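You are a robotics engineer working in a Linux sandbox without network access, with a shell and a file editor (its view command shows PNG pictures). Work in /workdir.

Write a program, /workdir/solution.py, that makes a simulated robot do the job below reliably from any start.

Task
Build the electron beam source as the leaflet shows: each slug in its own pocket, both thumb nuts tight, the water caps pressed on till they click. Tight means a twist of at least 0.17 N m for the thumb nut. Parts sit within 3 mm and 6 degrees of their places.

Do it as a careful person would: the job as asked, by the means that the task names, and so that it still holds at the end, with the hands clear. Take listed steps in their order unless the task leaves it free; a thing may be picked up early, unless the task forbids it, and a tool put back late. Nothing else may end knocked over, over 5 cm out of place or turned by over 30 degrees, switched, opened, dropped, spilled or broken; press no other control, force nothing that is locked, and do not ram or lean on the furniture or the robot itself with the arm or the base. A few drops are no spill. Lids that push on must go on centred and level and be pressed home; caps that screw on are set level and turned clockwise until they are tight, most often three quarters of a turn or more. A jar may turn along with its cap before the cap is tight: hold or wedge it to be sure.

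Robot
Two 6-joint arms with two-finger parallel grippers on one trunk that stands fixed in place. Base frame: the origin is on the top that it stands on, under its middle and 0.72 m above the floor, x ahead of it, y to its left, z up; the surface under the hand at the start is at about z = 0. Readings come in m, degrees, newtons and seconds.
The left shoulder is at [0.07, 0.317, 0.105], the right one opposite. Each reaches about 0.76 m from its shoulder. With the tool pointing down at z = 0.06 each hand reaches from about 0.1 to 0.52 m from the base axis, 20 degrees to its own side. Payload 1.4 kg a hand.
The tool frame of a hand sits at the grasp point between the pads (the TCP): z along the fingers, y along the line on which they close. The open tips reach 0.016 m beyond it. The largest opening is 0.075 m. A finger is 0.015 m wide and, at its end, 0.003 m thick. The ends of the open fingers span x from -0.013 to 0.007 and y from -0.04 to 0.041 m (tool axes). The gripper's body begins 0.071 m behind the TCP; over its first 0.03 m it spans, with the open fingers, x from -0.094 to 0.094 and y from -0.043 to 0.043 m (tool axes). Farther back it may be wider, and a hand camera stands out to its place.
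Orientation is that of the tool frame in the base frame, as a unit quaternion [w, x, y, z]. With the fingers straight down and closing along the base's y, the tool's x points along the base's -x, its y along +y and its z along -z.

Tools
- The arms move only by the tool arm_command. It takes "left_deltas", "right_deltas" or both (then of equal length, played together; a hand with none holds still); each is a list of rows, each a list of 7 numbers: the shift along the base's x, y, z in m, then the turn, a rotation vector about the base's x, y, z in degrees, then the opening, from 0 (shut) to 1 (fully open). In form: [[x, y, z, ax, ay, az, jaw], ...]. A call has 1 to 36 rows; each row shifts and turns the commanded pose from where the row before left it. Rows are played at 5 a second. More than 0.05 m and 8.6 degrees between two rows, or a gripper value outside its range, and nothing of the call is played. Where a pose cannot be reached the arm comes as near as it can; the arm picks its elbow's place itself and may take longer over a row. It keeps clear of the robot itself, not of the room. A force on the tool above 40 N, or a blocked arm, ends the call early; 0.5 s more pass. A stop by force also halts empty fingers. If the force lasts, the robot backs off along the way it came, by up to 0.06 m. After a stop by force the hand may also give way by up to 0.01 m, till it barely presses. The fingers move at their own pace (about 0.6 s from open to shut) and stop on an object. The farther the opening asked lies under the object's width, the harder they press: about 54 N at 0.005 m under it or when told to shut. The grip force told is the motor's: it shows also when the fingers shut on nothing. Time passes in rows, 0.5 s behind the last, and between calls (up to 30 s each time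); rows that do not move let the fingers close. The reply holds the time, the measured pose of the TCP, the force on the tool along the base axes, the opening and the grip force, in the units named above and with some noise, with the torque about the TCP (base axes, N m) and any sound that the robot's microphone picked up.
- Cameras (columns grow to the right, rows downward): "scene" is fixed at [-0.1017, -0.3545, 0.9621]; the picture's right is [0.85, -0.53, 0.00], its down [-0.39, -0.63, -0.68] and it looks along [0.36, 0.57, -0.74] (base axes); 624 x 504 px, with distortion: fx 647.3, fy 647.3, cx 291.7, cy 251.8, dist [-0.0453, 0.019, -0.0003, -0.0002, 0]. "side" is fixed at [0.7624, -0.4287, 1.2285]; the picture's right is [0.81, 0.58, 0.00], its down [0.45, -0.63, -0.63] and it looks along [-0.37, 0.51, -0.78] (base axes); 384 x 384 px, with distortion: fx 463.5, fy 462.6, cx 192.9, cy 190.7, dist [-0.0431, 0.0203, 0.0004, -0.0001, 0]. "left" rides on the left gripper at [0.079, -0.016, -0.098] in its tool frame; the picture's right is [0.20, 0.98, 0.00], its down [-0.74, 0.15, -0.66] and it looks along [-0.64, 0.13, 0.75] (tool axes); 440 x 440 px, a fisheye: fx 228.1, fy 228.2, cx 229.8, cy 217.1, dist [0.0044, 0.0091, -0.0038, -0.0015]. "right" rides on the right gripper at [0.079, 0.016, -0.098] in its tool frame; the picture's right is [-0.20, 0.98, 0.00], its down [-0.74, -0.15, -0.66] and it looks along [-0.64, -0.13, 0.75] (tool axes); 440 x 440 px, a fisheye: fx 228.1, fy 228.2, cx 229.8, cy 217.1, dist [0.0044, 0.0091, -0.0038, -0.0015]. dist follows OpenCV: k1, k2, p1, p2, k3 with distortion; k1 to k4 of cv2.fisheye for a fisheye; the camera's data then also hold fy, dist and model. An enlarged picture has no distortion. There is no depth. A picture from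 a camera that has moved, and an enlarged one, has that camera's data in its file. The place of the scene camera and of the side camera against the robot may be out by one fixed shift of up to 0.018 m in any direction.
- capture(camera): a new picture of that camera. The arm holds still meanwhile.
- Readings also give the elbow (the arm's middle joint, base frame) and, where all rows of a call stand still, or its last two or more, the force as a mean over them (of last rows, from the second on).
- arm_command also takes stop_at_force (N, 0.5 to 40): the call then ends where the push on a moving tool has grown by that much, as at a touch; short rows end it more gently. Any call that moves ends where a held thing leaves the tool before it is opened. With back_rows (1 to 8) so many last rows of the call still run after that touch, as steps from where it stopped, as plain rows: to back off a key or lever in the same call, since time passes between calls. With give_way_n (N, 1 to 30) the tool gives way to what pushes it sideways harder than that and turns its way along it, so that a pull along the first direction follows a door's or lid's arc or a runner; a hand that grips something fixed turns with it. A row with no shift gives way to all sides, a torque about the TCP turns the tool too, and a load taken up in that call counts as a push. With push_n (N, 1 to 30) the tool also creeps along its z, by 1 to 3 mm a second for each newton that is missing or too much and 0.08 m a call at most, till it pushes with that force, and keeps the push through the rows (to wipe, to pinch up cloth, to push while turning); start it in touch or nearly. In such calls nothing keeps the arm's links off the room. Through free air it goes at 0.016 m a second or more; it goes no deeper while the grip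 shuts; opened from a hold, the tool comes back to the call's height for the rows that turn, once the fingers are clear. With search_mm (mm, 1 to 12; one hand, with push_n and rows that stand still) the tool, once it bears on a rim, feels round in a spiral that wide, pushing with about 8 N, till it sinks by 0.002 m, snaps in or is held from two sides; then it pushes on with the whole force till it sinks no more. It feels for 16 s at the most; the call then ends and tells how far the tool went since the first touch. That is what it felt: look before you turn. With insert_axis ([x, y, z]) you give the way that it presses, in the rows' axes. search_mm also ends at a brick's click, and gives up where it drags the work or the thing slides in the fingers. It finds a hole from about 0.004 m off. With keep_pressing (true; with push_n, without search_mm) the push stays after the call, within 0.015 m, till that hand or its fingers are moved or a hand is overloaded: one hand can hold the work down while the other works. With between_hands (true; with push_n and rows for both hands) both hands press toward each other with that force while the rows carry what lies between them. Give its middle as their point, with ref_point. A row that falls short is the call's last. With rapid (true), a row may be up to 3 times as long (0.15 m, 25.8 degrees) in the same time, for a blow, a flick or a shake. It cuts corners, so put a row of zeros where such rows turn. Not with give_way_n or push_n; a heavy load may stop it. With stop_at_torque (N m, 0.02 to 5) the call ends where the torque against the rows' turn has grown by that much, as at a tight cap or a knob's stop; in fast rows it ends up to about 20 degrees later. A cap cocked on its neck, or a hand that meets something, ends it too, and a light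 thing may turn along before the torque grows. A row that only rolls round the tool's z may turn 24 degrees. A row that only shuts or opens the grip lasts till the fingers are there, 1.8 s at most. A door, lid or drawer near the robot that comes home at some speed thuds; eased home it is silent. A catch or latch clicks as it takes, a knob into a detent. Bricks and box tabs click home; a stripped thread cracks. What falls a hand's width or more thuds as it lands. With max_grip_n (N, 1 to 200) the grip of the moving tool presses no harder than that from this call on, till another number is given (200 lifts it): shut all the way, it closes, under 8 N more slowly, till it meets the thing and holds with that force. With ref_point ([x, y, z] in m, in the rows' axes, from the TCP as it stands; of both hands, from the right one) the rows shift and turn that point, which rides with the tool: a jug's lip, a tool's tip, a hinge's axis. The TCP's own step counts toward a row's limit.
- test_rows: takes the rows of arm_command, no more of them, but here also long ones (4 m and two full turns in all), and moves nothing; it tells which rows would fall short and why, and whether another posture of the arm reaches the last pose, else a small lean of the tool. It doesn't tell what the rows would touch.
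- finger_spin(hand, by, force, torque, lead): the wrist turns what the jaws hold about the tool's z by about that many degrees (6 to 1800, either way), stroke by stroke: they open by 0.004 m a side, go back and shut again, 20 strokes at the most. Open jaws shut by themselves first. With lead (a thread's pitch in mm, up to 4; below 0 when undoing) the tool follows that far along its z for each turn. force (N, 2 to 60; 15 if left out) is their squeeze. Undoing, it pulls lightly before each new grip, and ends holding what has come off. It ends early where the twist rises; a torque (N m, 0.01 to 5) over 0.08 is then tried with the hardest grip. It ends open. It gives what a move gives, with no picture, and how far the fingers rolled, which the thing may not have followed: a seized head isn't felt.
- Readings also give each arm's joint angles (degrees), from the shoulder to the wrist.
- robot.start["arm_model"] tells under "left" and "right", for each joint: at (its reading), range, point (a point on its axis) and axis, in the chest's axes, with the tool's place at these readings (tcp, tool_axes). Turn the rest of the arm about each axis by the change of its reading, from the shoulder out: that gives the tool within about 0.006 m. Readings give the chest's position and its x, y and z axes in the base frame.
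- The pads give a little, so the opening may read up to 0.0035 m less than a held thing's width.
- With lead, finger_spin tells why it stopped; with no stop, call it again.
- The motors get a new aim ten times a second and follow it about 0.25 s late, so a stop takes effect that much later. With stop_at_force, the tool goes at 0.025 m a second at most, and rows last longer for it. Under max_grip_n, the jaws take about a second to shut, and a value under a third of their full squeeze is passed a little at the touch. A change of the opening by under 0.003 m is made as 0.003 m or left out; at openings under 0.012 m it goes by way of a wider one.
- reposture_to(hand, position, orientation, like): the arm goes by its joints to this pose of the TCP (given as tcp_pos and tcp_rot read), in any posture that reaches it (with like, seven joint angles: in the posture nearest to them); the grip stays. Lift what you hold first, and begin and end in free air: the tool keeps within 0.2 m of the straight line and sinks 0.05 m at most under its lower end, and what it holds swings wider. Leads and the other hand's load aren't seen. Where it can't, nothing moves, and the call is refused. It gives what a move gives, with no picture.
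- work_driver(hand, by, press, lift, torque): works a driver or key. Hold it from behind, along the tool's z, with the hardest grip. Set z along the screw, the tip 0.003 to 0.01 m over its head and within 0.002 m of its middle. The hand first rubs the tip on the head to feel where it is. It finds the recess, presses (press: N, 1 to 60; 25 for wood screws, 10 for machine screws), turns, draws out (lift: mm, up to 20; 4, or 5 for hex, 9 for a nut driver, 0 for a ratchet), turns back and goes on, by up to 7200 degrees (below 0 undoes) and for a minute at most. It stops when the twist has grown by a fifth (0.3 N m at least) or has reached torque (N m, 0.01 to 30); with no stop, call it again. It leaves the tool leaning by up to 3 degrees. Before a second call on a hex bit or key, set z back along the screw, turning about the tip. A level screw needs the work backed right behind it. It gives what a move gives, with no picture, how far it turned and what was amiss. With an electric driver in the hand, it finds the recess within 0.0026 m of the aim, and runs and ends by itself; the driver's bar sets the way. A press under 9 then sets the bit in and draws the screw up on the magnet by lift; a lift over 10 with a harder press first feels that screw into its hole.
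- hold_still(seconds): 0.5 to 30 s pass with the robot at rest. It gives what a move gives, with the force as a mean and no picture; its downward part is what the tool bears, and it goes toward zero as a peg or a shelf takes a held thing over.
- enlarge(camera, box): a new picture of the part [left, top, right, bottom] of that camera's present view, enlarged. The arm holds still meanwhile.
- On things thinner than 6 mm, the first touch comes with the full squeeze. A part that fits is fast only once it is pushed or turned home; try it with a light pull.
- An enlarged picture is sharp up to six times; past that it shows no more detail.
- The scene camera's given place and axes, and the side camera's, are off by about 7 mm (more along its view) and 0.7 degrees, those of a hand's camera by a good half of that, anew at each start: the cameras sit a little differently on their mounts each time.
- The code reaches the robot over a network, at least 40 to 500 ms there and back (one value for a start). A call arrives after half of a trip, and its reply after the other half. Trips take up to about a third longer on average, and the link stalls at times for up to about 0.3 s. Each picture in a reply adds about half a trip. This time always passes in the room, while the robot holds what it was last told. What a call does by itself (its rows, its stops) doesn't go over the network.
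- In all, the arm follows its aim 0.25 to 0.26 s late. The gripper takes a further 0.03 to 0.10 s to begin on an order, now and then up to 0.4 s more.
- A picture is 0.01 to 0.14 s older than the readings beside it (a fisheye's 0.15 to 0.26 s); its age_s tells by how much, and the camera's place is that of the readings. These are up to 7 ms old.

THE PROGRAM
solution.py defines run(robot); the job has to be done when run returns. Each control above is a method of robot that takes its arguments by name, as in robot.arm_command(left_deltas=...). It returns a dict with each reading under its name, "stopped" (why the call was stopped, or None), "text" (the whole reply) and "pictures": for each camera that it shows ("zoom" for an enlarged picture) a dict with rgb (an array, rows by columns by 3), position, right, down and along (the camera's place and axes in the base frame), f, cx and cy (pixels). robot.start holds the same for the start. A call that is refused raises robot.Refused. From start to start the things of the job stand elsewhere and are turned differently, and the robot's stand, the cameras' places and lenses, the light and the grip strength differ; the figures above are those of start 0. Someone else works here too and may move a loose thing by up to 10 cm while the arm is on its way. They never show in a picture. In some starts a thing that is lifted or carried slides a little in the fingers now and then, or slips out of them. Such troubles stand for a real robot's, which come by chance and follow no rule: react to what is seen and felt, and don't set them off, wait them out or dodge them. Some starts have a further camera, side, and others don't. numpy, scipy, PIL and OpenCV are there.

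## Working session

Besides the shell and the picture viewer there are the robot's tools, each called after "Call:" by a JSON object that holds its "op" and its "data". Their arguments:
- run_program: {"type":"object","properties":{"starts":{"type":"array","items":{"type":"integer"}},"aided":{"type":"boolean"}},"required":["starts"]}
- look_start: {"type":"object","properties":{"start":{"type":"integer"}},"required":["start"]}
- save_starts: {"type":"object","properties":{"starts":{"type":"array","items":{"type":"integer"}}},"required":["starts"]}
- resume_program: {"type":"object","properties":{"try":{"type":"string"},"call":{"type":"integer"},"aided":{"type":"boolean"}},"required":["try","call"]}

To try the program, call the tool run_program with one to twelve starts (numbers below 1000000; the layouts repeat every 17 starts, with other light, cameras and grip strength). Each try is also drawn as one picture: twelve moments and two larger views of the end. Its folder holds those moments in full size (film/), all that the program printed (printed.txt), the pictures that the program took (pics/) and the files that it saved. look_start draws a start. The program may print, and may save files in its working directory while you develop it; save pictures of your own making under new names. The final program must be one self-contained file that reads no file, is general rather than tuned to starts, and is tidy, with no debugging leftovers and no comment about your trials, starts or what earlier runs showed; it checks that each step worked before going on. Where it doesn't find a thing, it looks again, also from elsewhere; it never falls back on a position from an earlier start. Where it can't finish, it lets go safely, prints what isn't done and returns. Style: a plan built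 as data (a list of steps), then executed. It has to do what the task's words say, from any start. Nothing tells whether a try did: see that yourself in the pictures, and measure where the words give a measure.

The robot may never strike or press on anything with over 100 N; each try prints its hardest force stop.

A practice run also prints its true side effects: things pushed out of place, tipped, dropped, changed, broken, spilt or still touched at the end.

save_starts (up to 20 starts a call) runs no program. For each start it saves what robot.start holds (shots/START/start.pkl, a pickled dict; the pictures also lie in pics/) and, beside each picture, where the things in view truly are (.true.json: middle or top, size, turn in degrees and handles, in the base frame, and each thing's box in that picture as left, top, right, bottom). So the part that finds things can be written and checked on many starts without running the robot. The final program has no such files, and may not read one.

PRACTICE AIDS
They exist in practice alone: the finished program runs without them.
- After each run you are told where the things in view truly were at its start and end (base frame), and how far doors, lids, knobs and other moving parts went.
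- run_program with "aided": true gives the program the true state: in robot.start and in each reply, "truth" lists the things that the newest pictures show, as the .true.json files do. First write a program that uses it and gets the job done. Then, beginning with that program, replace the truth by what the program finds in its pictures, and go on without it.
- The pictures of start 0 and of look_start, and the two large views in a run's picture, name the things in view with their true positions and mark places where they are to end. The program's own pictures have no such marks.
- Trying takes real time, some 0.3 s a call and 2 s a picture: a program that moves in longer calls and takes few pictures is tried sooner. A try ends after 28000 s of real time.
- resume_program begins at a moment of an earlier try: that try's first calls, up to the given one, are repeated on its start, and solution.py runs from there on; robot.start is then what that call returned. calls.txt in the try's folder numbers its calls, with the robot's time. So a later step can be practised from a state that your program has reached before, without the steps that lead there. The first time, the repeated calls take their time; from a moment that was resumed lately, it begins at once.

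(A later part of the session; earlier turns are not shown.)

```bash
cd /workdir/src; cat c_vision.py d_arm.py
```

```text
# ----------------------------------------------------------------------------------------- vision

Fit = namedtuple('Fit', 'pose cover score share')


class View:
    """An enlarged picture, the pose of its camera and the things that may stand in its way."""

    def __init__(self, picture, camera, screens=()):
        self.rgb, self.f = np.asarray(picture['rgb']), picture['f']
        self.centre = np.array([picture['cx'], picture['cy']]) - 0.4
        self.size = np.array(self.rgb.shape[1::-1])
        self.camera, self.screens = camera, list(screens)
        self.tones = 100 * np.sqrt(self.rgb.astype(np.float32) / 255 + 0.02)
        self.cache = {}

    @property
    def eye(self):
        return self.camera[:3, 3]

    def project(self, points):
        local = moved(inv(self.camera), points)
        return self.f * local[..., :2] / np.maximum(local[..., 2:], 1e-3) + self.centre

    def sees(self, points, but=None):
        pixels = self.project(points)
        seen = ((pixels > 2) & (pixels < self.size - 3)).all(1)
        for screen in self.screens:
            if screen is not but and seen.any():
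                seen[seen] = ~screen.hides(points[seen], self.eye)
        return seen

    def field(self, blur, soft):
        """Squared gradients, at twice their angle, in units of the picture's grain (soft: under 1)."""
        level = int(round(2 * np.log2(max(blur, 0.8) / 0.8)))
        if (level, soft) not in self.cache:
            if soft:
                field = self.field(blur, False)
                field = field / (1 + norm(field, axis=2, keepdims=True))
            else:
                sigma = 0.8 * 2 ** (level / 2)
                smooth = cv2.GaussianBlur(self.tones, (0, 0), sigma)
                gx, gy = (cv2.Sobel(smooth, -1, i, 1 - i, scale=sigma / 6.4) for i in (1, 0))
                field = np.dstack([(gx * gx - gy * gy).sum(2), (2 * gx * gy).sum(2)])
                field /= np.clip(6 * np.percentile(norm(field[::3, ::3], axis=2), 35), 0.3, 2.5) * sigma ** 0.5
            self.cache[level, soft] = field
        return self.cache[level, soft]

    def across(self, pixels, normals, blur, soft=False):
        """How strongly edges with these normals show at these pixels."""
        flat = pixels.reshape(len(pixels), -1, 2).astype(np.float32)
        found = np.vstack([cv2.remap(self.field(blur, soft), flat[i:i + 30000], None, cv2.INTER_LINEAR)
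                           for i in range(0, len(flat), 30000)]).reshape(pixels.shape)
        nx, ny = normals[..., 0], normals[..., 1]
        return found[..., 0] * (nx * nx - ny * ny) + found[..., 1] * 2 * nx * ny

    def sweep(self, edges, spots, tolerance):
        """How well the edges show when they are shifted to each of the spots."""
        turn = self.camera[:3, :3].astype(np.float32)
        spots, ways = (spots - self.eye).astype(np.float32) @ turn, edges[:, 3:6].astype(np.float32) @ turn
        x, y, z = (spots[:, k, None] + edges[:, :3].astype(np.float32) @ turn[:, k] for k in range(3))
        z = np.maximum(z, 1)
        x, y = x / z, y / z
        nx, ny = ways[:, 1] - y * ways[:, 2], x * ways[:, 2] - ways[:, 0]
        pixels = np.stack([x, y], -1) * np.float32(self.f) + self.centre.astype(np.float32)
        blur = tolerance * self.f / np.median(norm(spots[::17], axis=1))
        return (self.across(pixels, np.stack([nx, ny], -1), blur, True) / (nx * nx + ny * ny + 1e-6)).mean(1)

    def normals(self, points, directions):
        along = unit(self.project(points + 0.2 * directions) - self.project(points))
        return along[..., ::-1] * [1, -1]

    def trace(self, pose, edges):
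        """Pixels and normals of edge points, and how the pixels move with a twist of the pose."""
        points = moved(pose, edges[:, :3])
        pixels = self.project(points)
        rates = np.stack([(self.project(points + 0.01 * pose[:3, k]) - pixels) / 0.01 for k in range(3)], -1)
        rates = np.concatenate([rates, np.radians(np.cross(edges[:, None, :3], rates))], -1)
        return pixels, self.normals(points, edges[:, 3:6] @ pose[:3, :3].T), rates

    def edges_of(self, shape, pose, but=None):
        """The edges in sight, and their share of those that face the camera."""
        edges = shape.edges(moved(inv(pose), [self.eye])[0])
        seen = self.sees(moved(pose, edges[:, :3] + 3 * edges[:, 6:]), but)
        return edges[seen], seen.sum() / max(len(seen), 1)

    def peaks(self, pixels, normals, width):
        """Offsets and strengths of the edges met along each normal."""
        stride = max(0.75, width / 3)
        offsets = stride * np.arange(-9, 10)
        profile = np.sqrt(self.across(pixels[:, None] + offsets[:, None] * normals[:, None],
                                      normals[:, None], 0.8 * stride).clip(0))
        a, b, c = profile[:, :-2], profile[:, 1:-1], profile[:, 2:]
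        strength = (b >= a) * (b > c) * (b > 0.7) * b * b / (1.5 + b * b)
        return offsets[1:-1] + stride * np.clip(0.5 * (a - c) / np.minimum(a - 2 * b + c, -1e-6), -1, 1), strength

    def colour(self, points):
        """Hue (degrees), saturation and brightness at the points."""
        pixels = self.project(points).round().clip(0, self.size - 1).astype(int)
        middling = np.median(self.rgb[pixels[:, 1], pixels[:, 0]], axis=0).astype(np.float32) / 255
        return cv2.cvtColor(middling[None, None], cv2.COLOR_RGB2HSV)[0, 0]

    def busy(self, points):
        """Whether there are edges within about 10 mm of the points."""
        scale, pixels = self.f / np.median(norm(points - self.eye, axis=1)), self.project(points).astype(int)
        edges = cv2.blur(norm(self.field(1.2 * scale, True), axis=2), (int(20 * scale),) * 2)
        return edges[pixels[:, 1], pixels[:, 0]] > 0.12


def best_cells(scores, places, apart, count):
    """Indices of the highest scores, no two of them closer together than apart."""
    scores, chosen = scores.copy(), []
    while len(chosen) < count and len(scores) and scores.max() > -np.inf:
        chosen.append(int(scores.argmax()))
        scores[norm(places - places[chosen[-1]], axis=1) < apart] = -np.inf
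    return chosen


def refine(shape, start, prior, view, pose, width, but):
    """Draws the shape's edges onto those of the picture, from width pixels off down to under one.

    Blur makes things look a little larger or smaller than they are, so the size is fitted too.
    """
    scale = view.f / norm(Thing(shape, pose).middle - view.eye)
    weight, state = np.zeros((7, 7)), np.zeros(7)
    weight[:6, :6], weight[6, 6] = inv(prior), (shape.high[:2].max() / (0.03 + 0.25 / scale)) ** 2
    widths = np.geomspace(max(width, 1.5), 0.7, 4 + int(2 * np.log2(max(width, 1))))
    for k, width in enumerate(widths):
        if k in (0, len(widths) - 2):
            edges, share = view.edges_of(shape, pose, but)
            if len(edges) < 12:
                return Fit(start, prior, 0.0, 0.0)
        pixels, normals, rates = view.trace(pose, edges)
        rates = np.einsum('ni,nij->nj', normals, rates)
        rates = np.c_[rates, (rates[:, :3] * (edges[:, :3] - shape.middle)).sum(1)]
        offsets, strength = view.peaks(pixels, normals, width)
        slack = np.hypot(width, 0.12 * view.f / norm(moved(pose, edges[:, :3]) - view.eye, axis=1))[:, None]
        trust = min(1.0, 60 / len(rates)) / (0.5 * slack[:, 0]) ** 2
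        before, state[:6] = np.r_[untwist(inv(start) @ pose), 0], 0
        for _ in range(3):
            misses = (offsets - (rates @ state)[:, None]) / slack
            belief = strength * np.exp(-0.5 * misses ** 2)
            belief /= belief.sum(1, keepdims=True) + 0.15
            information = weight + rates.T @ (rates * (trust * belief.sum(1))[:, None])
            state = np.linalg.solve(information, rates.T @ (trust * (belief * offsets).sum(1)) - weight @ before)
        pose = pose @ twist(state)
    score = (strength * np.exp(-0.25 * misses ** 2)).max(1).mean()
    return Fit(pose, inv(information)[:6, :6], float(score), float(share))


def fit(shape, start, prior, view, but=None, tries=2):
    """The pose near start at which the shape fits the view best; prior is the twist's covariance."""
    edges, _ = view.edges_of(shape, start, but)
    if len(edges) < 8:
        return Fit(start, prior, 0.0, 0.0)
    pixels, normals, rates = view.trace(start, edges[::1 + len(edges) // 300])
    drift = rates.mean(0)
    cover = drift @ prior @ drift.T + np.eye(2)
    reach = 3 * np.sqrt(np.linalg.eigvalsh(cover).max())
    gain = prior @ drift.T @ inv(cover)
    warp = np.sqrt(np.einsum('nij,jk,nik->n', rates, prior - gain @ drift @ prior, rates).mean())
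    stride = max(1.0, reach / 16, warp / 3)
    shifts = grid(*[np.arange(-np.ceil(reach / stride), np.ceil(reach / stride) + 1) * stride] * 2)
    odds = np.einsum('ni,ij,nj->n', shifts, inv(cover), shifts)
    shifts, odds = shifts[odds < 12], odds[odds < 12]
    scores = view.across(shifts[:, None] + pixels, normals, 0.8 * stride, soft=True).mean(1) - 0.003 * odds
    fits = [refine(shape, start, prior, view, start @ twist(gain @ shifts[k]), max(1.5 * stride, warp), but)
            for k in best_cells(scores, shifts, 3 * stride, tries)]
    misfit = [untwist(inv(start) @ found.pose) for found in fits]
    return fits[int(np.argmax([f.score - 0.002 * v @ inv(prior) @ v for f, v in zip(fits, misfit)]))]


def turned_edges(shape, pose, eye, count):
    """Some of the edges that the eye sees, from the point on the bench under the pose."""
    edges = shape.edges(moved(inv(pose), [eye])[0])
    edges = edges[np.linspace(0, len(edges) - 1, min(count, len(edges))).astype(int)]
    return np.c_[moved(pose, edges[:, :3]) - pose[:3, 3] * [1, 1, 0], edges[:, 3:6] @ pose[:3, :3].T]


def best_poses(view, shape, rest, turns, spots, tolerance, count, points=50):
    """Scores and poses at which the shape, resting so and turned by any of the turns, may show."""
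    poses = rot('z', turns) @ rest
    middle = shift(*spots[:, :2].mean(0))
    scores = np.array([view.sweep(turned_edges(shape, middle @ pose, view.eye, points), spots, tolerance) for pose in poses])
    poses[:, :2, 3] = 0
    return [(scores[:, k].max(), shift(*spots[k]) @ poses[scores[:, k].argmax()])
            for k in best_cells(scores.max(0), spots, 15, count)]


# ------------------------------------------------------------------------------------------- arms

FLOOR = 38.0    # the arms travel as if the bench were this much higher, in case a part has been moved
LIFT = 55.0


def links(joints):
    """Frames of the upper arm, forearm, wrist and tool, from the arm's foot."""
    q = np.moveaxis(np.asarray(joints, float), -1, 0)
    upper = rot('z', q[0]) @ shift(20, 0, 105) @ rot('y', q[1])
    fore = upper @ shift(z=264) @ rot('y', q[2])
    wrist = fore @ shift(-60, 0, 245) @ rot('y', q[3] - 180)
    return upper, fore, wrist, wrist @ shift(z=-74) @ rot('x', q[4]) @ rot('z', q[5]) @ DOWN @ shift(44, 0, 166.3)


def solve(tool):
    """Joint angles for tool poses given from the arm's foot; nan where there are none."""
    hub = tool @ shift(-44, 0, -166.3) @ DOWN
    x, y, z = np.moveaxis(hub[..., :3, 3], -1, 0)
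    swing = np.arctan2(y, x)
    turn = rot('z', -np.degrees(swing)) @ hub
    pitch = np.arctan2(turn[..., 0, 2], turn[..., 2, 2])
    out, up = np.hypot(x, y) - 20 + 74 * np.sin(pitch), z - 105 + 74 * np.cos(pitch)
    fore = np.hypot(60, 245)
    cosine = (out ** 2 + up ** 2 - 264 ** 2 - fore ** 2) / (2 * 264 * fore)
    bend = np.arccos(np.where(np.abs(cosine) < 1, cosine, np.nan))
    shoulder = np.arctan2(out, up) - np.arctan2(fore * np.sin(bend), 264 + fore * cosine)
    elbow = bend + np.arctan2(60, 245)
    return np.degrees(np.stack([swing, shoulder, elbow, pitch + np.pi - shoulder - elbow,
                                -np.arcsin(turn[..., 1, 2].clip(-1, 1)),
                                np.arctan2(turn[..., 1, 0], turn[..., 1, 1])], -1))


def leeway(joints):
    """Degrees to the nearest joint limit."""
    return np.nan_to_num(np.minimum(joints - LIMITS[0], LIMITS[1] - joints).min(-1), nan=-1.0)


def camera_reading(picture):
    return frame(picture['right'], picture['down'], picture['along'], 1000 * np.array(picture['position']))


class Camera:
    """Takes enlarged pictures of chosen places."""

    def __init__(self, robot, name):
        self.robot, self.name = robot, name
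        picture = robot.start['pictures'][name]
        self.f, self.centre = picture['f'], np.array([picture['cx'], picture['cy']])
        self.size = np.array(np.shape(picture['rgb'])[1::-1])
        self.fisheye = picture.get('model') == 'fisheye'
        self.reading = camera_reading(picture)

    def pixels(self, pose, points):
        local = moved(inv(pose), points)
        off = norm(local[..., :2], axis=-1, keepdims=True) + 1e-9
        angle = np.arctan2(off, local[..., 2:])
        return self.centre + self.f * local[..., :2] / off * (angle if self.fisheye else np.tan(angle.clip(0, 1.4)))

    def box(self, pose, points, margin, widest=1000):
        pixels = self.pixels(pose, points).clip(0, self.size)
        middle, half = (pixels.min(0) + pixels.max(0)) / 2, np.ptp(pixels, axis=0) / 2 + margin
        half = np.clip((half / self.size).max() * self.size, self.size / 12, np.minimum(widest, self.size / 2))
        middle = middle.clip(half, self.size - half)
        return np.r_[middle - half, middle + half]

    def enlarge(self, box):
        return self.robot.enlarge(camera=self.name, box=[int(v) for v in box])['pictures']['zoom']


class Arm:
    """One arm with its hand camera. It learns how its true pose differs from its readings."""

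    OFFSETS, PLAY, FOOT, TOOL, SAG = slice(0, 6), slice(6, 12), slice(12, 15), slice(15, 21), slice(21, 24)
    PLAY_SIZE = np.array([0.08, 0.08, 0.1, 0.15, 0.15, 0.2])

    def __init__(self, cell, side):
        self.cell, self.robot, self.side = cell, cell.robot, side
        self.root = shift(60, 300 if side == 'left' else -300)
        self.camera = Camera(self.robot, side)
        self.tiles = [np.r_[self.camera.centre + corner, self.camera.centre + corner + 180] for corner in ([-160, -157], [-20, -157])]
        self.errors = np.zeros(24)
        self.cover = spread(1.2, 0.7, 0.8, 2.5, 1.2, 2, *self.PLAY_SIZE, 16, 16, 6,
                            1, 1, 1, 0.3, 0.3, 0.3, 0.3, 0.4, 0.3)
        self.joints, self.load, self.held, self.parking = None, None, None, None
        self.note(self.robot.start)
        self.aim, self.jaw = self.reading, self.width
        self.stated_mount = self.mount = inv(self.reading) @ self.camera.reading

    # What is known of the arm

    def note(self, reply):
        w, x, y, z = reply[self.side + '_tcp_rot']
        reading = shift(*1000 * np.array(reply[self.side + '_tcp_pos']))
        reading[:3, :3] = Rotation.from_quat([x, y, z, w]).as_matrix()
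        self.width, self.reply = 1000 * reply[self.side + '_width'], reply
        self.note_pose(reading)

    def note_pose(self, reading):
        joints = solve(inv(self.root) @ reading)
        if self.joints is not None:
            kept = np.ones(24)
            kept[self.PLAY] = np.exp(-np.abs(joints - self.joints) / 8)
            self.errors, self.cover = self.errors * kept, self.cover * np.outer(kept, kept)
            self.cover[self.PLAY, self.PLAY] += np.diag(self.PLAY_SIZE ** 2 * (1 - kept[self.PLAY] ** 2))
        self.reading, self.joints = reading, joints

    def bending(self, joints, errors):
        """True minus read joint angles."""
        fore = np.radians(joints[..., 1] + joints[..., 2])
        levers = np.stack([np.sin(np.radians(joints[..., 1])), np.sin(fore) - 1,
                           np.sin(fore + np.radians(joints[..., 3]))], -1)
        out = np.zeros_like(joints) + errors[self.OFFSETS] + errors[self.PLAY]
        out[..., 1:4] += errors[self.SAG] * np.cumsum(levers[..., ::-1], -1)[..., ::-1]
        return out

    def foot(self, errors=None):
        return shift(*(self.errors if errors is None else errors)[self.FOOT]) @ self.cell.stand @ self.root

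    def frames(self, joints, errors=None):
        errors = self.errors if errors is None else errors
        *frames, tool = (self.foot(errors) @ link for link in links(joints + self.bending(joints, errors)))
        return *frames, tool @ twist(errors[self.TOOL])

    def joints_for(self, tool):
        true = solve(inv(self.foot()) @ tool @ inv(twist(self.errors[self.TOOL])))
        return true - self.bending(true, self.errors)

    @property
    def tool(self):
        return self.frames(self.joints)[3]

    @property
    def lens(self):
        return self.tool @ self.mount

    def balls(self, joints, width=None):
        """Middles and radii of balls round the links, then round the hand."""
        frames = self.frames(joints)
        hand = hand_balls(self.side, round(self.width if width is None else width))
        middles = [moved(frames[k], LINK_BALLS[LINK_BALLS[:, 0] == k, 1:4]) for k in range(3)]
        return np.concatenate(middles + [moved(frames[3], hand[:, :3])], -2), np.r_[LINK_BALLS[:, 4], hand[:, 3]]

    def body(self, joints=None):
        middles, radii = self.balls(self.joints if joints is None else joints)
        return Balls(middles[radii > 2.9], np.maximum(radii[radii > 2.9], 8))

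    def clearance(self, joints, things, width=None, load=None, floor=0.0, swell=1.0, cap=25.0):
        """Least gap, for each set of joint angles, between the things and the arm with a load's points."""
        middles, radii = self.balls(joints, width)
        upper, count = middles[:, :4], len(LINK_BALLS)
        hand, large = middles[:, count:][:, radii[count:] > 10], radii[count:][radii[count:] > 10]
        own = (norm(hand[:, :, None] - upper[:, None], axis=-1) - swell * large[:, None] - radii[:4]).min((1, 2))
        radii = np.minimum(swell * radii, radii + 25 * (swell - 1))
        if load is not None:
            middles = np.concatenate([middles, moved(self.frames(joints)[3], load)], 1)
            radii = np.r_[radii, np.ones(len(load))]
        pedestal = Thing(PEDESTAL, self.foot())
        gaps = np.minimum(middles[..., 2] - radii - floor, cap).ravel()
        points, sizes = middles.reshape(-1, 3), np.tile(radii, len(middles))
        for thing in [pedestal] + things:
            near = np.tile(np.arange(len(radii)) >= (3 if thing is pedestal else 0), len(middles))
            if isinstance(thing, Thing):
                near &= points[:, 2] - sizes < thing.corners[:, 2].max() + cap
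            gaps[near] = np.minimum(gaps[near], thing.gaps(points[near], sizes[near], cap))
        return np.minimum(gaps.reshape(len(middles), -1).min(1), own)

    # Seeing

    def view(self, box):
        picture = self.camera.enlarge(box)
        self.note_pose(camera_reading(picture) @ inv(self.stated_mount))
        hand = Thing(hand_shape(self.side, round(self.width)), self.tool)
        if self.load:
            self.load.pose = self.tool @ self.held
        return View(picture, self.lens, [hand, self.cell.other(self).body()] + self.cell.screens())

    def look_at(self, points, margin=12):
        return self.view(self.camera.box(self.lens, points, margin, 115))

    def find_mount(self):
        """Finds how the camera sits on the hand, from the fingers in its picture."""
        outline = Shape(block([-1, 1], [-1, 1], [-301, -300], None), *hand_shape(self.side, round(self.width, 1)).pieces[2::3])
        tips = grid([-30, 10], [-55, 55], [-25, 25])
        view = View(self.camera.enlarge(self.camera.box(self.stated_mount, tips, 0)), self.stated_mount)
        found = fit(outline, shift(), spread(4, 4, 4, 0.35, 0.35, 0.35), view, tries=4)
        if found.score > 0.7:
            self.mount = inv(found.pose) @ self.stated_mount
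        return found.score > 0.7

    def sight(self, view, thing, loose, least):
        """Fits a thing to a view, and corrects by it what is known of the arm's errors.

        loose is the covariance of the thing's own pose. The fit is given as the arm then has it.
        """
        def apparent(errors):
            return untwist(inv(thing.pose) @ view.camera @ inv(self.frames(self.joints, errors)[3] @ self.mount) @ thing.pose)

        rates = np.transpose([(apparent(self.errors + 0.01 * e) - apparent(self.errors)) / 0.01 for e in np.eye(24)])
        for doubt in (0.1, 6.0):
            cover = self.cover.copy()
            cover[self.PLAY, self.PLAY] += np.diag(doubt * self.PLAY_SIZE ** 2)
            own = rates @ cover @ rates.T
            found = fit(thing.shape, thing.pose, own + loose, view, thing)
            if found.score > least:
                share = own @ inv(own + loose) @ untwist(inv(thing.pose) @ found.pose)
                for _ in range(3):
                    self.errors = self.errors + cover @ rates.T @ inv(own) @ (share - apparent(self.errors))
                gain = cover @ rates.T @ inv(own + loose)
                self.cover = cover - gain @ (own + loose - found.cover) @ gain.T
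                break
        correction, view.camera = self.lens @ inv(view.camera), self.lens
        return found._replace(pose=correction @ found.pose)

    def look_at_plate(self):
        """Sights the part of the plate that the camera sees best."""
        pixels = self.camera.pixels(self.lens, PLATE_MARKS)
        open_view = (norm(pixels - self.camera.centre, axis=1) < 215) & (pixels[:, 1] < self.camera.centre[1] + 90)
        if open_view.sum() < 4:
            return False
        return self.sight(self.look_at(PLATE_MARKS[open_view], 8), self.cell.plate, np.zeros((6, 6)), 0.48).score > 0.48

    def stations(self, count=2500):
        """Joint angles, spread at random, that hold the hand clear over the bench."""
        swing, out, up, pitch, roll, spin = np.random.default_rng(count).uniform(
            [-115, 140, 90, -55, -25, -100], [115, 500, 280, 12, 25, 100], (count, 6)).T
        joints = solve(rot('z', swing) @ shift(out, 0, up) @ rot('y', pitch) @ rot('x', roll) @ rot('z', spin) @ DOWN)
        return joints[leeway(joints) > 4]

    def in_view(self, joints, points):
        """Which points lie in that part of the picture which the fingers leave open."""
        pixels = self.camera.pixels(self.frames(joints)[3] @ self.mount, points) - self.camera.centre
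        return (np.abs(pixels - [0, -65]) < [135, 90]).all(-1)

    def doubt(self, joints):
        """How much a sighting from each set of joint angles would tell."""
        back = inv(self.frames(joints)[3])
        rates = np.stack([untwist(back @ self.frames(joints, self.errors + 0.01 * e)[3]) / 0.01 for e in np.eye(24)], -1)
        return np.linalg.slogdet(rates @ self.cover @ rates.transpose(0, 2, 1) + spread(0.7, 0.7, 0.7, 0.2, 0.2, 0.2))[1]

    # Moving

    def visit(self, stations, merits):
        """Goes to the best of the stations that it can get to, and tells which that is."""
        order = np.argsort(-merits)[:400]
        things = self.cell.obstacles(self)
        for some in np.array_split(order, 1 + len(order) // 40):
            for k in some[self.clearance(stations[some], things, None, self.load_points(), FLOOR) > 22][:2]:
                corners = self.find_way(stations[k])
                if corners is not None:
                    self.follow(corners)
                    return k
        raise Trouble(f'the {self.side} arm has nowhere to go')

    def send(self, readings, rest=1, **options):
        """Plays rows that lead the commanded pose through the given read poses."""
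        jaw = float(np.clip(self.jaw / STROKE, 0, 1))
        steps = [step_between(a, b) for a, b in zip([self.aim] + readings, readings)] + [np.zeros(6)] * rest
        rows = [[*map(float, step[:3] / 1000), *map(float, step[3:]), jaw] for step in steps]
        for first in range(0, len(rows), 36):
            self.note(self.robot.arm_command(**{self.side + '_deltas': rows[first:first + 36]}, **options))
            if self.reply['stopped']:
                self.aim = self.reading
                return False
        self.aim = readings[-1] if readings else self.aim
        return True

    def slide(self, step, pace=12.0, rest=1, **options):
        """Moves the commanded pose straight by a step in the robot's axes, at pace mm a row."""
        count = int(np.ceil(max(norm(step[:3]) / pace, norm(step[3:]) / 5, 1)))
        return self.send([stepped(self.aim, step * k / count) for k in range(1, count + 1)], rest, **options)

    def step_to(self, tool):
        """The step in the robot's axes from the present reading to a true pose of the tool."""
        joints = self.joints_for(tool)
        if leeway(joints) < -1:
            raise Trouble('the hand cannot reach there')
        return step_between(self.reading, self.root @ links(joints)[3])

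    def reach(self, tool, pace=12.0, **options):
        return self.slide(self.step_to(tool), pace, **options)

    def settle(self, tool, within=0.35):
        """Creeps to a pose in free air, making up for the lag of the soft joints."""
        for _ in range(6):
            step = self.step_to(tool)
            miss = step_between(self.tool @ shift(z=25), tool @ shift(z=25))
            if norm(miss[:2]) < within and abs(miss[2]) < 3 * within and norm(miss[3:]) < 1.5 * within:
                return
            self.insist(self.slide(0.9 * step, 8.0))

    def insist(self, arrived):
        if not arrived:
            raise Trouble(f'the {self.side} arm was stopped: {self.reply["stopped"]}')

    def set_jaw(self, width, **options):
        self.jaw = min(width, STROKE)
        self.send([], 2, **options)

    def load_points(self):
        return None if self.load is None else moved(self.held, self.load.points)

    def travel(self, goal):
        """Goes to the goal's joint angles by a way that is clear of everything."""
        corners = self.find_way(goal)
        if corners is None:
            raise Trouble(f'the {self.side} arm finds no clear way')
        self.follow(corners)

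    def follow(self, corners):
        readings = []
        for a, b in zip(corners, corners[1:]):
            tools = self.root @ links(np.linspace(a, b, 9))[3]
            steps = np.array([step_between(p, q) for p, q in zip(tools, tools[1:])])
            count = int(8 * max(norm(steps[:, :3], axis=1).max() / 34, norm(steps[:, 3:], axis=1).max() / 7.2)) + 1
            shares = np.r_[0.4, np.arange(count + 1) + 1.0, count + 1.4] / (count + 1.4)
            shares[1:-1] -= 0.2 / (count + 1.4)
            readings += list(self.root @ links(a + shares[:, None] * (b - a))[3])
        self.insist(self.send(readings, 2))

    def find_way(self, goal):
        """Corners in joint space from here to the goal: a lazily checked road map."""
        things = self.cell.obstacles(self)
        width, load = max(self.width, self.jaw), self.load_points()
        ends = np.array([self.joints, goal])
        end_gaps, end_points = self.clearance(ends, things, width, load, FLOOR), self.frames(ends)[3][:, :3, 3]

        def free(a, b):
            joints = np.linspace(a, b, int(np.abs((b - a) * [1, 1, 1, 0.7, 0.6, 0.4]).max() / 1.3) + 3)
            away = norm(self.frames(joints)[3][:, None, :3, 3] - end_points, axis=-1)
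            needed = (end_gaps - 1.5 + 0.15 * away).min(1).clip(None, 14)
            return (self.clearance(joints, things, width, load, FLOOR, cap=16) >= needed).all()

        if free(*ends):
            return ends
        random, nodes, known = np.random.default_rng(0), ends, {(0, 1): False}
        for _ in range(4):
            base = ends[0] + random.uniform(-0.3, 1.3, (90, 1)).clip(0, 1) * (ends[1] - ends[0])
            fresh = base + random.uniform(0, 1, (90, 1)) ** 2 * (([0, -5, 85, 70, 0, 0] - base) * [0, 1, 1, 1, 1, 0]
                                                                + random.normal(0, 1, (90, 6)) * [20, 12, 15, 15, 15, 50])
            lifts = self.joints_for(np.array([shift(z=z) @ tool for tool in self.frames(ends)[3] for z in (25, 60)]))
            fresh = np.vstack([fresh, lifts + random.normal(0, 0.5, lifts.shape)])
            fresh = fresh[~np.isnan(fresh).any(1)].clip(*LIMITS)
            nodes = np.vstack([nodes, fresh[self.clearance(fresh, things, width, load, FLOOR) > 14]])
            lengths = norm((nodes[:, None] - nodes) * [1, 1, 1, 0.8, 0.8, 0.8], axis=-1) + 15
            for (i, j), good in known.items():
                lengths[i, j] = lengths[j, i] = lengths[i, j] if good else np.inf
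            for _ in range(80):
                way = shortest_way(lengths)
                for i, j in zip(way, way[1:]):
                    key = min(i, j), max(i, j)
                    if key not in known:
                        known[key] = free(nodes[i], nodes[j])
                    if not known[key]:
                        lengths[i, j] = lengths[j, i] = np.inf
                        break
                else:
                    if way:
                        return nodes[way]
                    break
        return None


def shortest_way(lengths):
    """Nodes from 0 to 1; empty if they are not joined."""
    _, before = dijkstra(lengths.T, indices=1, return_predecessors=True)
    way = [0]
    while before[way[-1]] >= 0:
        way.append(int(before[way[-1]]))
    return way if way[-1] == 1 else []
```

```bash
cd /workdir/src; cat e_cell.py f_route.py
```

```text
# ------------------------------------------------------------------------------------------- cell

class Post:
    """A camera that stands in the room."""

    def __init__(self, cell, camera, lens):
        self.cell, self.camera, self.lens, self.eye = cell, camera, lens, lens[:3, 3]
        self.tiles = [np.r_[corner, corner + 1] * np.tile(camera.size / 3, 2) for corner in grid(*[np.linspace(0, 2, 9)] * 2)]

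    def screens(self):
        return [arm.body() for arm in self.cell.arms] + self.cell.screens()

    def view(self, box):
        return View(self.camera.enlarge(box), self.lens, self.screens())

    def look_at(self, points, margin=5):
        return self.view(self.camera.box(self.lens, points, margin))

    def coverage(self, points):
        """Which of the points each tile would show."""
        pixels, tiles = self.camera.pixels(self.lens, points), np.array(self.tiles)[:, None]
        clear = ~np.any([screen.hides(points, self.eye) for screen in self.screens()], axis=0)
        clear &= 3 * self.camera.f / norm(points - self.eye, axis=1) > 1.0
        return clear & ((pixels > tiles[..., :2] + 12) & (pixels < tiles[..., 2:] - 12)).all(-1)


def find_plate(camera):
    """The plate's pose in the robot's frame as a camera has it, or None."""
    whole = View(camera.enlarge(np.r_[0, 0, camera.size]), camera.reading)
    spots = grid(np.arange(100, 650, 5), np.arange(-550, 550, 5), [0])
    for turns in ([0], [-12, -6, 6, 12]):
        for _, start in best_poses(whole, PLATE, shift(), turns, spots, 4, 5, 200):
            found = fit(PLATE, start, spread(8, 8, 10, 0.7, 0.7, 2), whole)
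            if found.score > 0.45:
                close = View(camera.enlarge(camera.box(camera.reading, moved(found.pose, PLATE_MARKS), 8)), camera.reading)
                found = fit(PLATE, found.pose, spread(3, 3, 5, 0.7, 0.7, 1), close)
                if found.score > 0.45:
                    return found.pose
    return None


def rests(kind, disturbed):
    """The poses in which a part may rest on the bench, each with the turn after which it repeats."""
    if kind.shape is POLE:
        return [(shift(z=5), 360)] + [(shift(), 360)] * disturbed
    return [(shift(), kind.repeat)] + [(lying(kind), 180)] * (kind.shape is CAP)


def in_rack(kind, pose):
    return kind.shape is POLE and abs(pose[2, 3] - 5) < 2.5 and tilt(pose) < 5


def sightings(view, kinds, cells, disturbed):
    """Parts of these kinds that seem to rest in the cells, the likeliest first."""
    found = []
    for kind in kinds:
        size = norm(kind.shape.high[:2])
        pitch = 5.0 if size > 35 else 10 / 3
        spots = (cells[:, None] * [1, 1, 0] + grid(*[np.arange(pitch / 2 - 5, 5, pitch)] * 2, [0])).reshape(-1, 3)
        for rest, repeat in rests(kind, disturbed):
            turns = np.arange(0, repeat or 1, 7.5 if size > 35 else 20)
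            shape = RACKED_POLE if in_rack(kind, rest) else kind.shape
            found += [examine(view, kind, start) for score, start in best_poses(view, shape, rest, turns, spots, pitch / 2.5, 4)
                      if score > 0.3]
    return sorted((pair for pair in found if pair[0] > 0.55), key=lambda pair: -pair[0])


def examine(view, kind, start):
    """How well a part of this kind fits near a resting pose, and that part."""
    shape = RACKED_POLE if in_rack(kind, start) else kind.shape
    found = fit(shape, start, spread_at(start, 3, 0.5, 0.5, 8), view)
    colour = colour_of(view, kind, found.pose)
    if found.share < 0.4 or (kind.colours and not colour):
        return 0.0, None
    pose = stepped(start, step_between(start, found.pose) * [1, 1, 0, 0, 0, 1])
    return found.score - 0.1 * (1 - found.share), Part(kind, pose, colour)


def colour_of(view, kind, pose, but=None):
    middle, edges = Thing(kind.shape, pose).middle, view.edges_of(kind.shape, pose, but)[0]
    points = middle + 0.7 * (moved(pose, edges[:, :3]) - middle)
    return colour_among(kind.colours, *view.colour(points)) if len(points) else None


class Cell:
    """The bench, what stands on it, and the arms and cameras round it."""

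    def __init__(self, robot, kit):
        self.robot, self.kit, self.parts, self.posts, self.racks = robot, Counter(kit), [], [], []
        self.plate, self.leaflet, self.surveyed, self.stand = Thing(PLATE, shift()), LEAFLET_ZONE, False, None
        self.arms = [Arm(self, side) for side in ('left', 'right')]

    def other(self, arm):
        return self.arms[arm is self.arms[0]]

    def screens(self):
        """What may hide something from a camera."""
        fixed = [self.plate, Thing(TRUNK, self.stand)] + [Thing(PEDESTAL, arm.foot()) for arm in self.arms]
        return fixed + [self.leaflet] * (self.leaflet is not LEAFLET_ZONE) + self.racks + self.parts

    def obstacles(self, arm, but=None, parked=False):
        other = self.other(arm)
        fixed = [self.plate, self.leaflet, Thing(TRUNK, self.stand), Thing(PEDESTAL, other.foot())] + self.racks
        loose = [part for part in self.parts if part not in (arm.load, but)] + [UNKNOWN_PARTS] * (not self.surveyed)
        return fixed + SURROUNDINGS + loose + [other.body(other.parking if parked else None)]

    # Getting to know the place

    def place_cameras(self):
        """Finds the plate, and by it where the robot and the room's cameras stand."""
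        for name in ('scene', 'side'):
            if name in self.robot.start['pictures']:
                camera = Camera(self.robot, name)
                plate = find_plate(camera)
                if plate is not None:
                    self.posts.append(Post(self, camera, inv(plate) @ camera.reading))
                    if self.stand is None:
                        self.stand = inv(shift(*plate[:2, 3]) @ rot('z', heading(plate[:, 0])))
        if self.stand is None:
            raise Trouble('the base plate is not in sight')

    def calibrate(self, arm):
        """Sights the plate from postures that tell the most about the arm's errors."""
        mounted = arm.find_mount()
        count, stations = int(arm.look_at_plate()), arm.stations(6000)
        distances = norm(arm.frames(stations)[3][:, :3, 3], axis=1)
        stations = stations[(arm.in_view(stations, PLATE_MARKS).mean(1) > 0.6) & (distances < distances.min() + 300)]
        for _ in range(14):
            if count >= 6 and mounted:
                return
            k = arm.visit(stations, arm.doubt(stations) - 0.01 * norm(stations - arm.joints, axis=1))
            stations = stations[norm(stations - stations[k], axis=1) > 15]
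            mounted = mounted or arm.find_mount()
            count += arm.look_at_plate()
        raise Trouble(f'the {arm.side} hand camera does not make out the plate and the fingers')

    def find_leaflet(self, arm):
        """Until it is found, the arms keep off all places where it might stand."""
        marks = moved(shift(220), [on_leaflet(y, up) for y, up in grid(np.arange(-250, 251, 50), [0, 100, 200])])
        spots, stations = grid(np.arange(150, 420, 4), np.arange(-380, 380, 5), [0]), arm.stations()
        for _ in range(2):
            if self.leaflet is LEAFLET_ZONE:
                k = arm.visit(stations, arm.in_view(stations, marks).mean(1) - 0.001 * norm(stations - arm.joints, axis=1))
                view = arm.look_at(marks[arm.in_view(stations[k], marks)], 20)
                start = best_poses(view, LEAFLET, shift(), np.arange(-24, 25, 3), spots, 3, 1, 150)[0][1]
                found = fit(LEAFLET, start, spread(6, 6, 2, 0.5, 0.5, 2), view)
                if found.score > 0.6 and found.share > 0.5:
                    self.leaflet = Thing(LEAFLET, shift(*found.pose[:2, 3]) @ rot('z', heading(found.pose[:, 0])))
                stations = stations[norm(stations - stations[k], axis=1) > 40]

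    def park(self, arm):
        """Folds an arm away, toward its own side as far as there is room."""
        if arm.parking is None:
            swing, out = grid(np.arange(-20, 61, 10), [160, 200, 240]).T
            stations = solve(rot('z', swing if arm.side == 'left' else -swing) @ shift(out, 0, 150) @ rot('y', -5) @ DOWN)
            arm.parking = stations[arm.visit(stations, swing - out / 4)]
        elif np.abs(arm.parking - arm.joints).max() > 3:
            arm.travel(arm.parking)

    def call(self, arm):
        """Makes room for an arm."""
        self.park(self.other(arm))
        return arm

    # Finding the parts

    def missing(self):
        return self.kit - Counter(part.name for part in self.parts)

    def detect(self, viewer, box, cells):
        """Adds the missing parts that show in a picture; tells which of the cells it showed."""
        view = viewer.view(box)
        shown = view.sees(cells) & (view.f / norm(cells - view.eye, axis=1) > 0.9)
        if shown.any():
            busy = cells[shown][view.busy(cells[shown])]
            kinds = [kind for kind in KINDS.values() if any(name.endswith(kind.name) for name in self.missing())]
            for _, part in sightings(view, kinds, busy, self.surveyed) if len(busy) else []:
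                if part.name in self.missing() and self.has_room(part):
                    score, part = examine(viewer.look_at(part.corners), part.kind, part.pose)
                    if score > 0.64 and part.name in self.missing():
                        self.add(part)
        pixels = view.project(cells)
        return shown & ((pixels > 25) & (pixels < view.size - 25)).all(1)

    def has_room(self, part):
        core = part.middle + 0.6 * (moved(part.pose, part.points) - part.middle)
        return all(thing.gaps(core, np.zeros(len(core)), 5).min() > 0 for thing in self.screens() if thing not in self.racks)

    def add(self, part):
        self.parts.append(part)
        if in_rack(part.kind, part.pose):
            self.racks.append(Thing(RACK, part.pose))

    def search(self, names, near=None, first=None):
        """Looks over the bench till none of the named parts is missing, beginning near a point."""
        cells = grid(np.arange(*BENCH[0], 10), np.arange(*BENCH[1], 10), [8])
        cells = cells[(PLATE.distance(cells) > 3) & (self.leaflet.gaps(cells, np.zeros(len(cells)), 9) > 3)]
        odds = np.ones(len(cells)) if near is None else 1 + 100 * (norm(cells[:, :2] - near[:2], axis=1) < 125)
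        for box in first.tiles if first else []:
            if set(names) & set(self.missing()):
                odds = np.where(self.detect(first, box, cells), 0.05 * odds, odds)
        for turn in range(40):
            if not set(names) & set(self.missing()):
                return True
            options = [(shown @ odds, post, box, shown) for post in self.posts for shown, box in zip(post.coverage(cells), post.tiles)]
            merit, post, box, shown = max(options, key=lambda option: option[0], default=(0, None, None, None))
            if merit > 0.04 * odds.sum():
                odds = np.where(self.detect(post, box, cells) | shown, 0.05 * odds, odds)
            else:
                arm, meant = self.go_and_see(cells, odds)
                shown = np.any([self.detect(arm, box, cells) for box in arm.tiles], axis=0)
                odds = odds * np.where(shown, 0.05, np.where(meant, 0.4, 1))
        return not set(names) & set(self.missing())

    def go_and_see(self, cells, odds):
        """Takes a hand camera to where it sees the most of what is still open."""
        def seen(arm, joints, points):
            eyes = (arm.frames(joints)[3] @ arm.mount)[..., None, :3, 3]
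            return arm.in_view(joints, points) & (norm(points - eyes, axis=-1) < 450)

        options = []
        for arm in self.arms:
            stations = arm.stations(900)
            stations = stations[arm.clearance(stations, self.obstacles(arm, parked=True), floor=FLOOR) > 22]
            merits = seen(arm, stations, cells[::7]) @ odds[::7] * (1 - 0.001 * norm(stations - arm.joints, axis=1))
            options.append((merits.max(), arm, stations, merits))
        _, arm, stations, merits = max(options, key=lambda option: option[0])
        return arm, seen(arm, stations[self.call(arm).visit(stations, merits)], cells)

    def go_close(self, part, merit=lambda eyes: 0.0):
        """Takes a hand camera to where it has a clear, close view of a part."""
        options = []
        for arm in self.arms:
            stations = arm.stations(6000)
            stations = stations[arm.in_view(stations, [part.middle])[:, 0] & (norm(stations - arm.joints, axis=1) > 25)]
            eyes = (arm.frames(stations)[3] @ arm.mount)[:, :3, 3]
            merits = merit(eyes) - norm(eyes - part.middle, axis=1) - 0.1 * norm(stations - arm.joints, axis=1)
            best = np.argsort(-merits)[:60]
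            best = best[arm.clearance(stations[best], self.obstacles(arm, parked=True), floor=FLOOR) > 22] if len(best) else best
            for k in best:
                merits[k] -= 300 * any(screen.hides(part.middle[None], eyes[k])[0] for screen in self.screens() if screen is not part)
            options += [(merits[best].max(), arm, stations[best], merits[best])] if len(best) else []
        if not options:
            raise Trouble(f'no hand can get a view of the {part.name}')
        _, arm, stations, merits = max(options, key=lambda option: option[0])
        self.call(arm).visit(stations, merits)
        return arm

    def confirm(self, arm, part):
        """Looks whether a part is still there and notes where exactly; if not, it is looked for."""
        view = arm.look_at(part.corners, 14)
        found = arm.sight(view, part, spread_at(part.pose, 4, 0.25, 0.3, 6), 0.6)
        if found.score > 0.55 and found.share > 0.3 and (not part.colour or colour_of(view, part.kind, found.pose, part) == part.colour):
            part.pose = found.pose
            return
        self.parts.remove(part)
        self.search([part.name], part.middle, arm)
        raise Trouble(f'the {part.name} was not where it had been')

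    def tell_ends(self, part):
        """Finds which end of a lying cap is open, by looking into one of them."""
        arm = self.go_close(part, lambda eyes: -1000 * (np.abs(unit(eyes - part.middle) @ part.pose[:3, 2]) < 0.5))
        self.confirm(arm, part)
        view, height = arm.look_at(part.corners), part.shape.high[2]
        flipped = part.pose @ shift(z=height) @ rot('y', 180)
        facing, averted = (part.pose, flipped) if (view.eye - part.middle) @ part.pose[:3, 2] < 0 else (flipped, part.pose)
        hole, rim = (view.colour(moved(facing, ring(0, 0, 0, radius)))[2] for radius in (2.5, 6.8))
        part.pose, part.ends_known = facing if hole < 0.75 * rim else averted, True


# ----------------------------------------------------------------------------------------- routes

Leg = namedtuple('Leg', 'cost part arm hold start end final')
LEAN = 14.0    # a part that was lying may be stood up leaning by this much


@lru_cache(maxsize=None)
def holds(kind):
    """Poses of the tool in the frame of a part that it holds."""
    poses = []
    for spin, pitch in grid(kind.spins, [0, 10, -10, 20, -20, 30, -30]):
        height = kind.tips + 5 * np.cos(np.radians(pitch)) + 6 * abs(np.sin(np.radians(pitch)))
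        poses.append(shift(kind.grip_x, 0, height) @ rot('z', spin) @ rot('y', pitch) @ DOWN @ shift(z=-11))
    for pitch in (52, 65, 78, 90, 102, 115, -52, -65, -78, -90, -102, -115) if kind.rolls else ():
        poses.append(shift(z=kind.shape.middle[2] + 1) @ rot('y', pitch) @ DOWN @ shift(z=-12.8))
    return np.array(poses)


def twins(kind, pose):
    """The poses in which a part looks the same as in this one."""
    return pose @ rot('z', np.arange(0, 360, kind.repeat or 15))


def rate(cell, arm, part, poses, lift, taking):
    """For each hold: the cost of taking or leaving a part at the best of the poses, and that pose."""
    tools = poses[:, None] @ holds(part.kind)
    low, high = arm.joints_for(tools), arm.joints_for(shift(z=lift) @ tools)
    room, slant = np.minimum(leeway(low), leeway(high)), np.degrees(np.arccos(-tools[..., 2, 2].clip(-1, 1)))
    lean = np.degrees(np.arccos(poses[:, 2, 2].clip(-1, 1)))[:, None]
    costs = np.where((room > 2.5) & (slant < 41) & (np.abs(tools[..., 2, 1]) < 0.14),
                     0.15 * slant + (10 - room).clip(0) + np.abs(low[..., 4:]).sum(-1) / 60 + 0.5 * (lean - lean.min())
                     + 50 * np.abs(tools[..., 2, 1]), np.inf)
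    things = cell.obstacles(arm, part, parked=True)
    for joints, wider, swell, least, penalty in (
            (low, 6, 1.1, 0.3, np.inf), (high, 6, 1.0, 4.0, np.inf), (low, 18 if taking else 8, 1.5, -0.4, 8.0)):
        left = np.isfinite(costs)
        if left.any():
            gaps = arm.clearance(joints[left], things, part.kind.width + wider, swell=swell, cap=6)
            costs[left] += np.where(gaps > least, 0, penalty)
    return costs.min(0), poses[costs.argmin(0)]


def berths(cell, part):
    """Poses in which a part can be left on free bench, within easy reach of either arm or of both."""
    spots = grid(np.arange(BENCH[0][0] + 40, BENCH[0][1], 15), np.arange(BENCH[1][0] + 30, BENCH[1][1] - 30, 15), [6])
    radii, things = np.full(len(spots), norm(part.shape.high[:2])), cell.obstacles(cell.arms[0], part)[:-1]
    room = np.min([thing.gaps(spots, radii, 60) for thing in things + [Thing(PEDESTAL, cell.arms[0].foot())]], axis=0)
    local = [moved(inv(arm.foot()), spots) for arm in cell.arms]
    strain = [np.abs(norm(points[:, :2], axis=1) - 300) + (60 - points[:, 0]).clip(0) for points in local]
    chosen = {k for effort in (*strain, np.maximum(*strain))
              for k in best_cells(np.where(room > 15, room - 0.4 * effort, -np.inf), spots, 90, 3)}
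    ways = [rot('z', turn) for turn in range(0, part.kind.repeat or 1, 30)]
    if tilt(part.pose) > 45:
        ways += [rot('z', turn) @ lying(part.kind) for turn in range(0, 360, 45)]
    return [shift(*spots[k, :2]) @ way for k in sorted(chosen) for way in ways]


def landings(part, berth):
    """The poses in which the part may be let go so that it comes to rest at the berth."""
    poses = twins(part.kind, berth)
    if tilt(part.pose) < 45 or tilt(berth) > 45:
        return poses
    raised = shift(z=part.shape.high[0] * np.sin(np.radians(LEAN)))
    return np.vstack([poses] + [poses @ raised @ rot('y', lean) for lean in (LEAN, -LEAN)])


def first_leg(cell, part, step, relay):
    """The first leg of the best route to the step's seat: straight there, or by way of berths."""
    stops = berths(cell, part) if relay else []
    takes = [twins(part.kind, pose) if pose is not None else None for pose in [part.pose, None] + stops]
    gives = [None, twins(part.kind, step.seat)] + [landings(part, berth) for berth in stops]
    count, table = len(holds(part.kind)), []
    for arm in cell.arms:
        for lists, taking in ((takes, True), (gives, False)):
            table.append([(np.full(count, np.inf), None) if poses is None else
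                          rate(cell, arm, part, poses, step.lift if k == 1 else LIFT, taking) for k, poses in enumerate(lists)])
    costs = np.array([[cost for cost, _ in row] for row in table])
    costs[1::2, 1] += np.where(holds(part.kind)[:, 2, 2] < -np.cos(np.radians(step.slant)), 0, np.inf)
    legs = (costs[0::2, :, None] + costs[1::2, None] + 15).transpose(1, 2, 0, 3)
    way = shortest_way(legs.min((2, 3)))
    if not way:
        return None
    a, h = np.unravel_index(legs[0, way[1]].argmin(), legs.shape[2:])
    return Leg(sum(legs[i, j].min() for i, j in zip(way, way[1:])), part, cell.arms[a], holds(part.kind)[h],
               table[2 * a][0][1][h], table[2 * a + 1][way[1]][1][h], way[1] == 1)


def choose_leg(cell, parts, step):
    for relay in (False, True):
        legs = [leg for leg in (first_leg(cell, part, step, relay) for part in parts) if leg]
        if legs and (relay or min(leg.cost for leg in legs) < 45):
            return min(legs, key=lambda leg: leg.cost)
    raise Trouble(f'no way is found to bring the {step.part} to its place')
```

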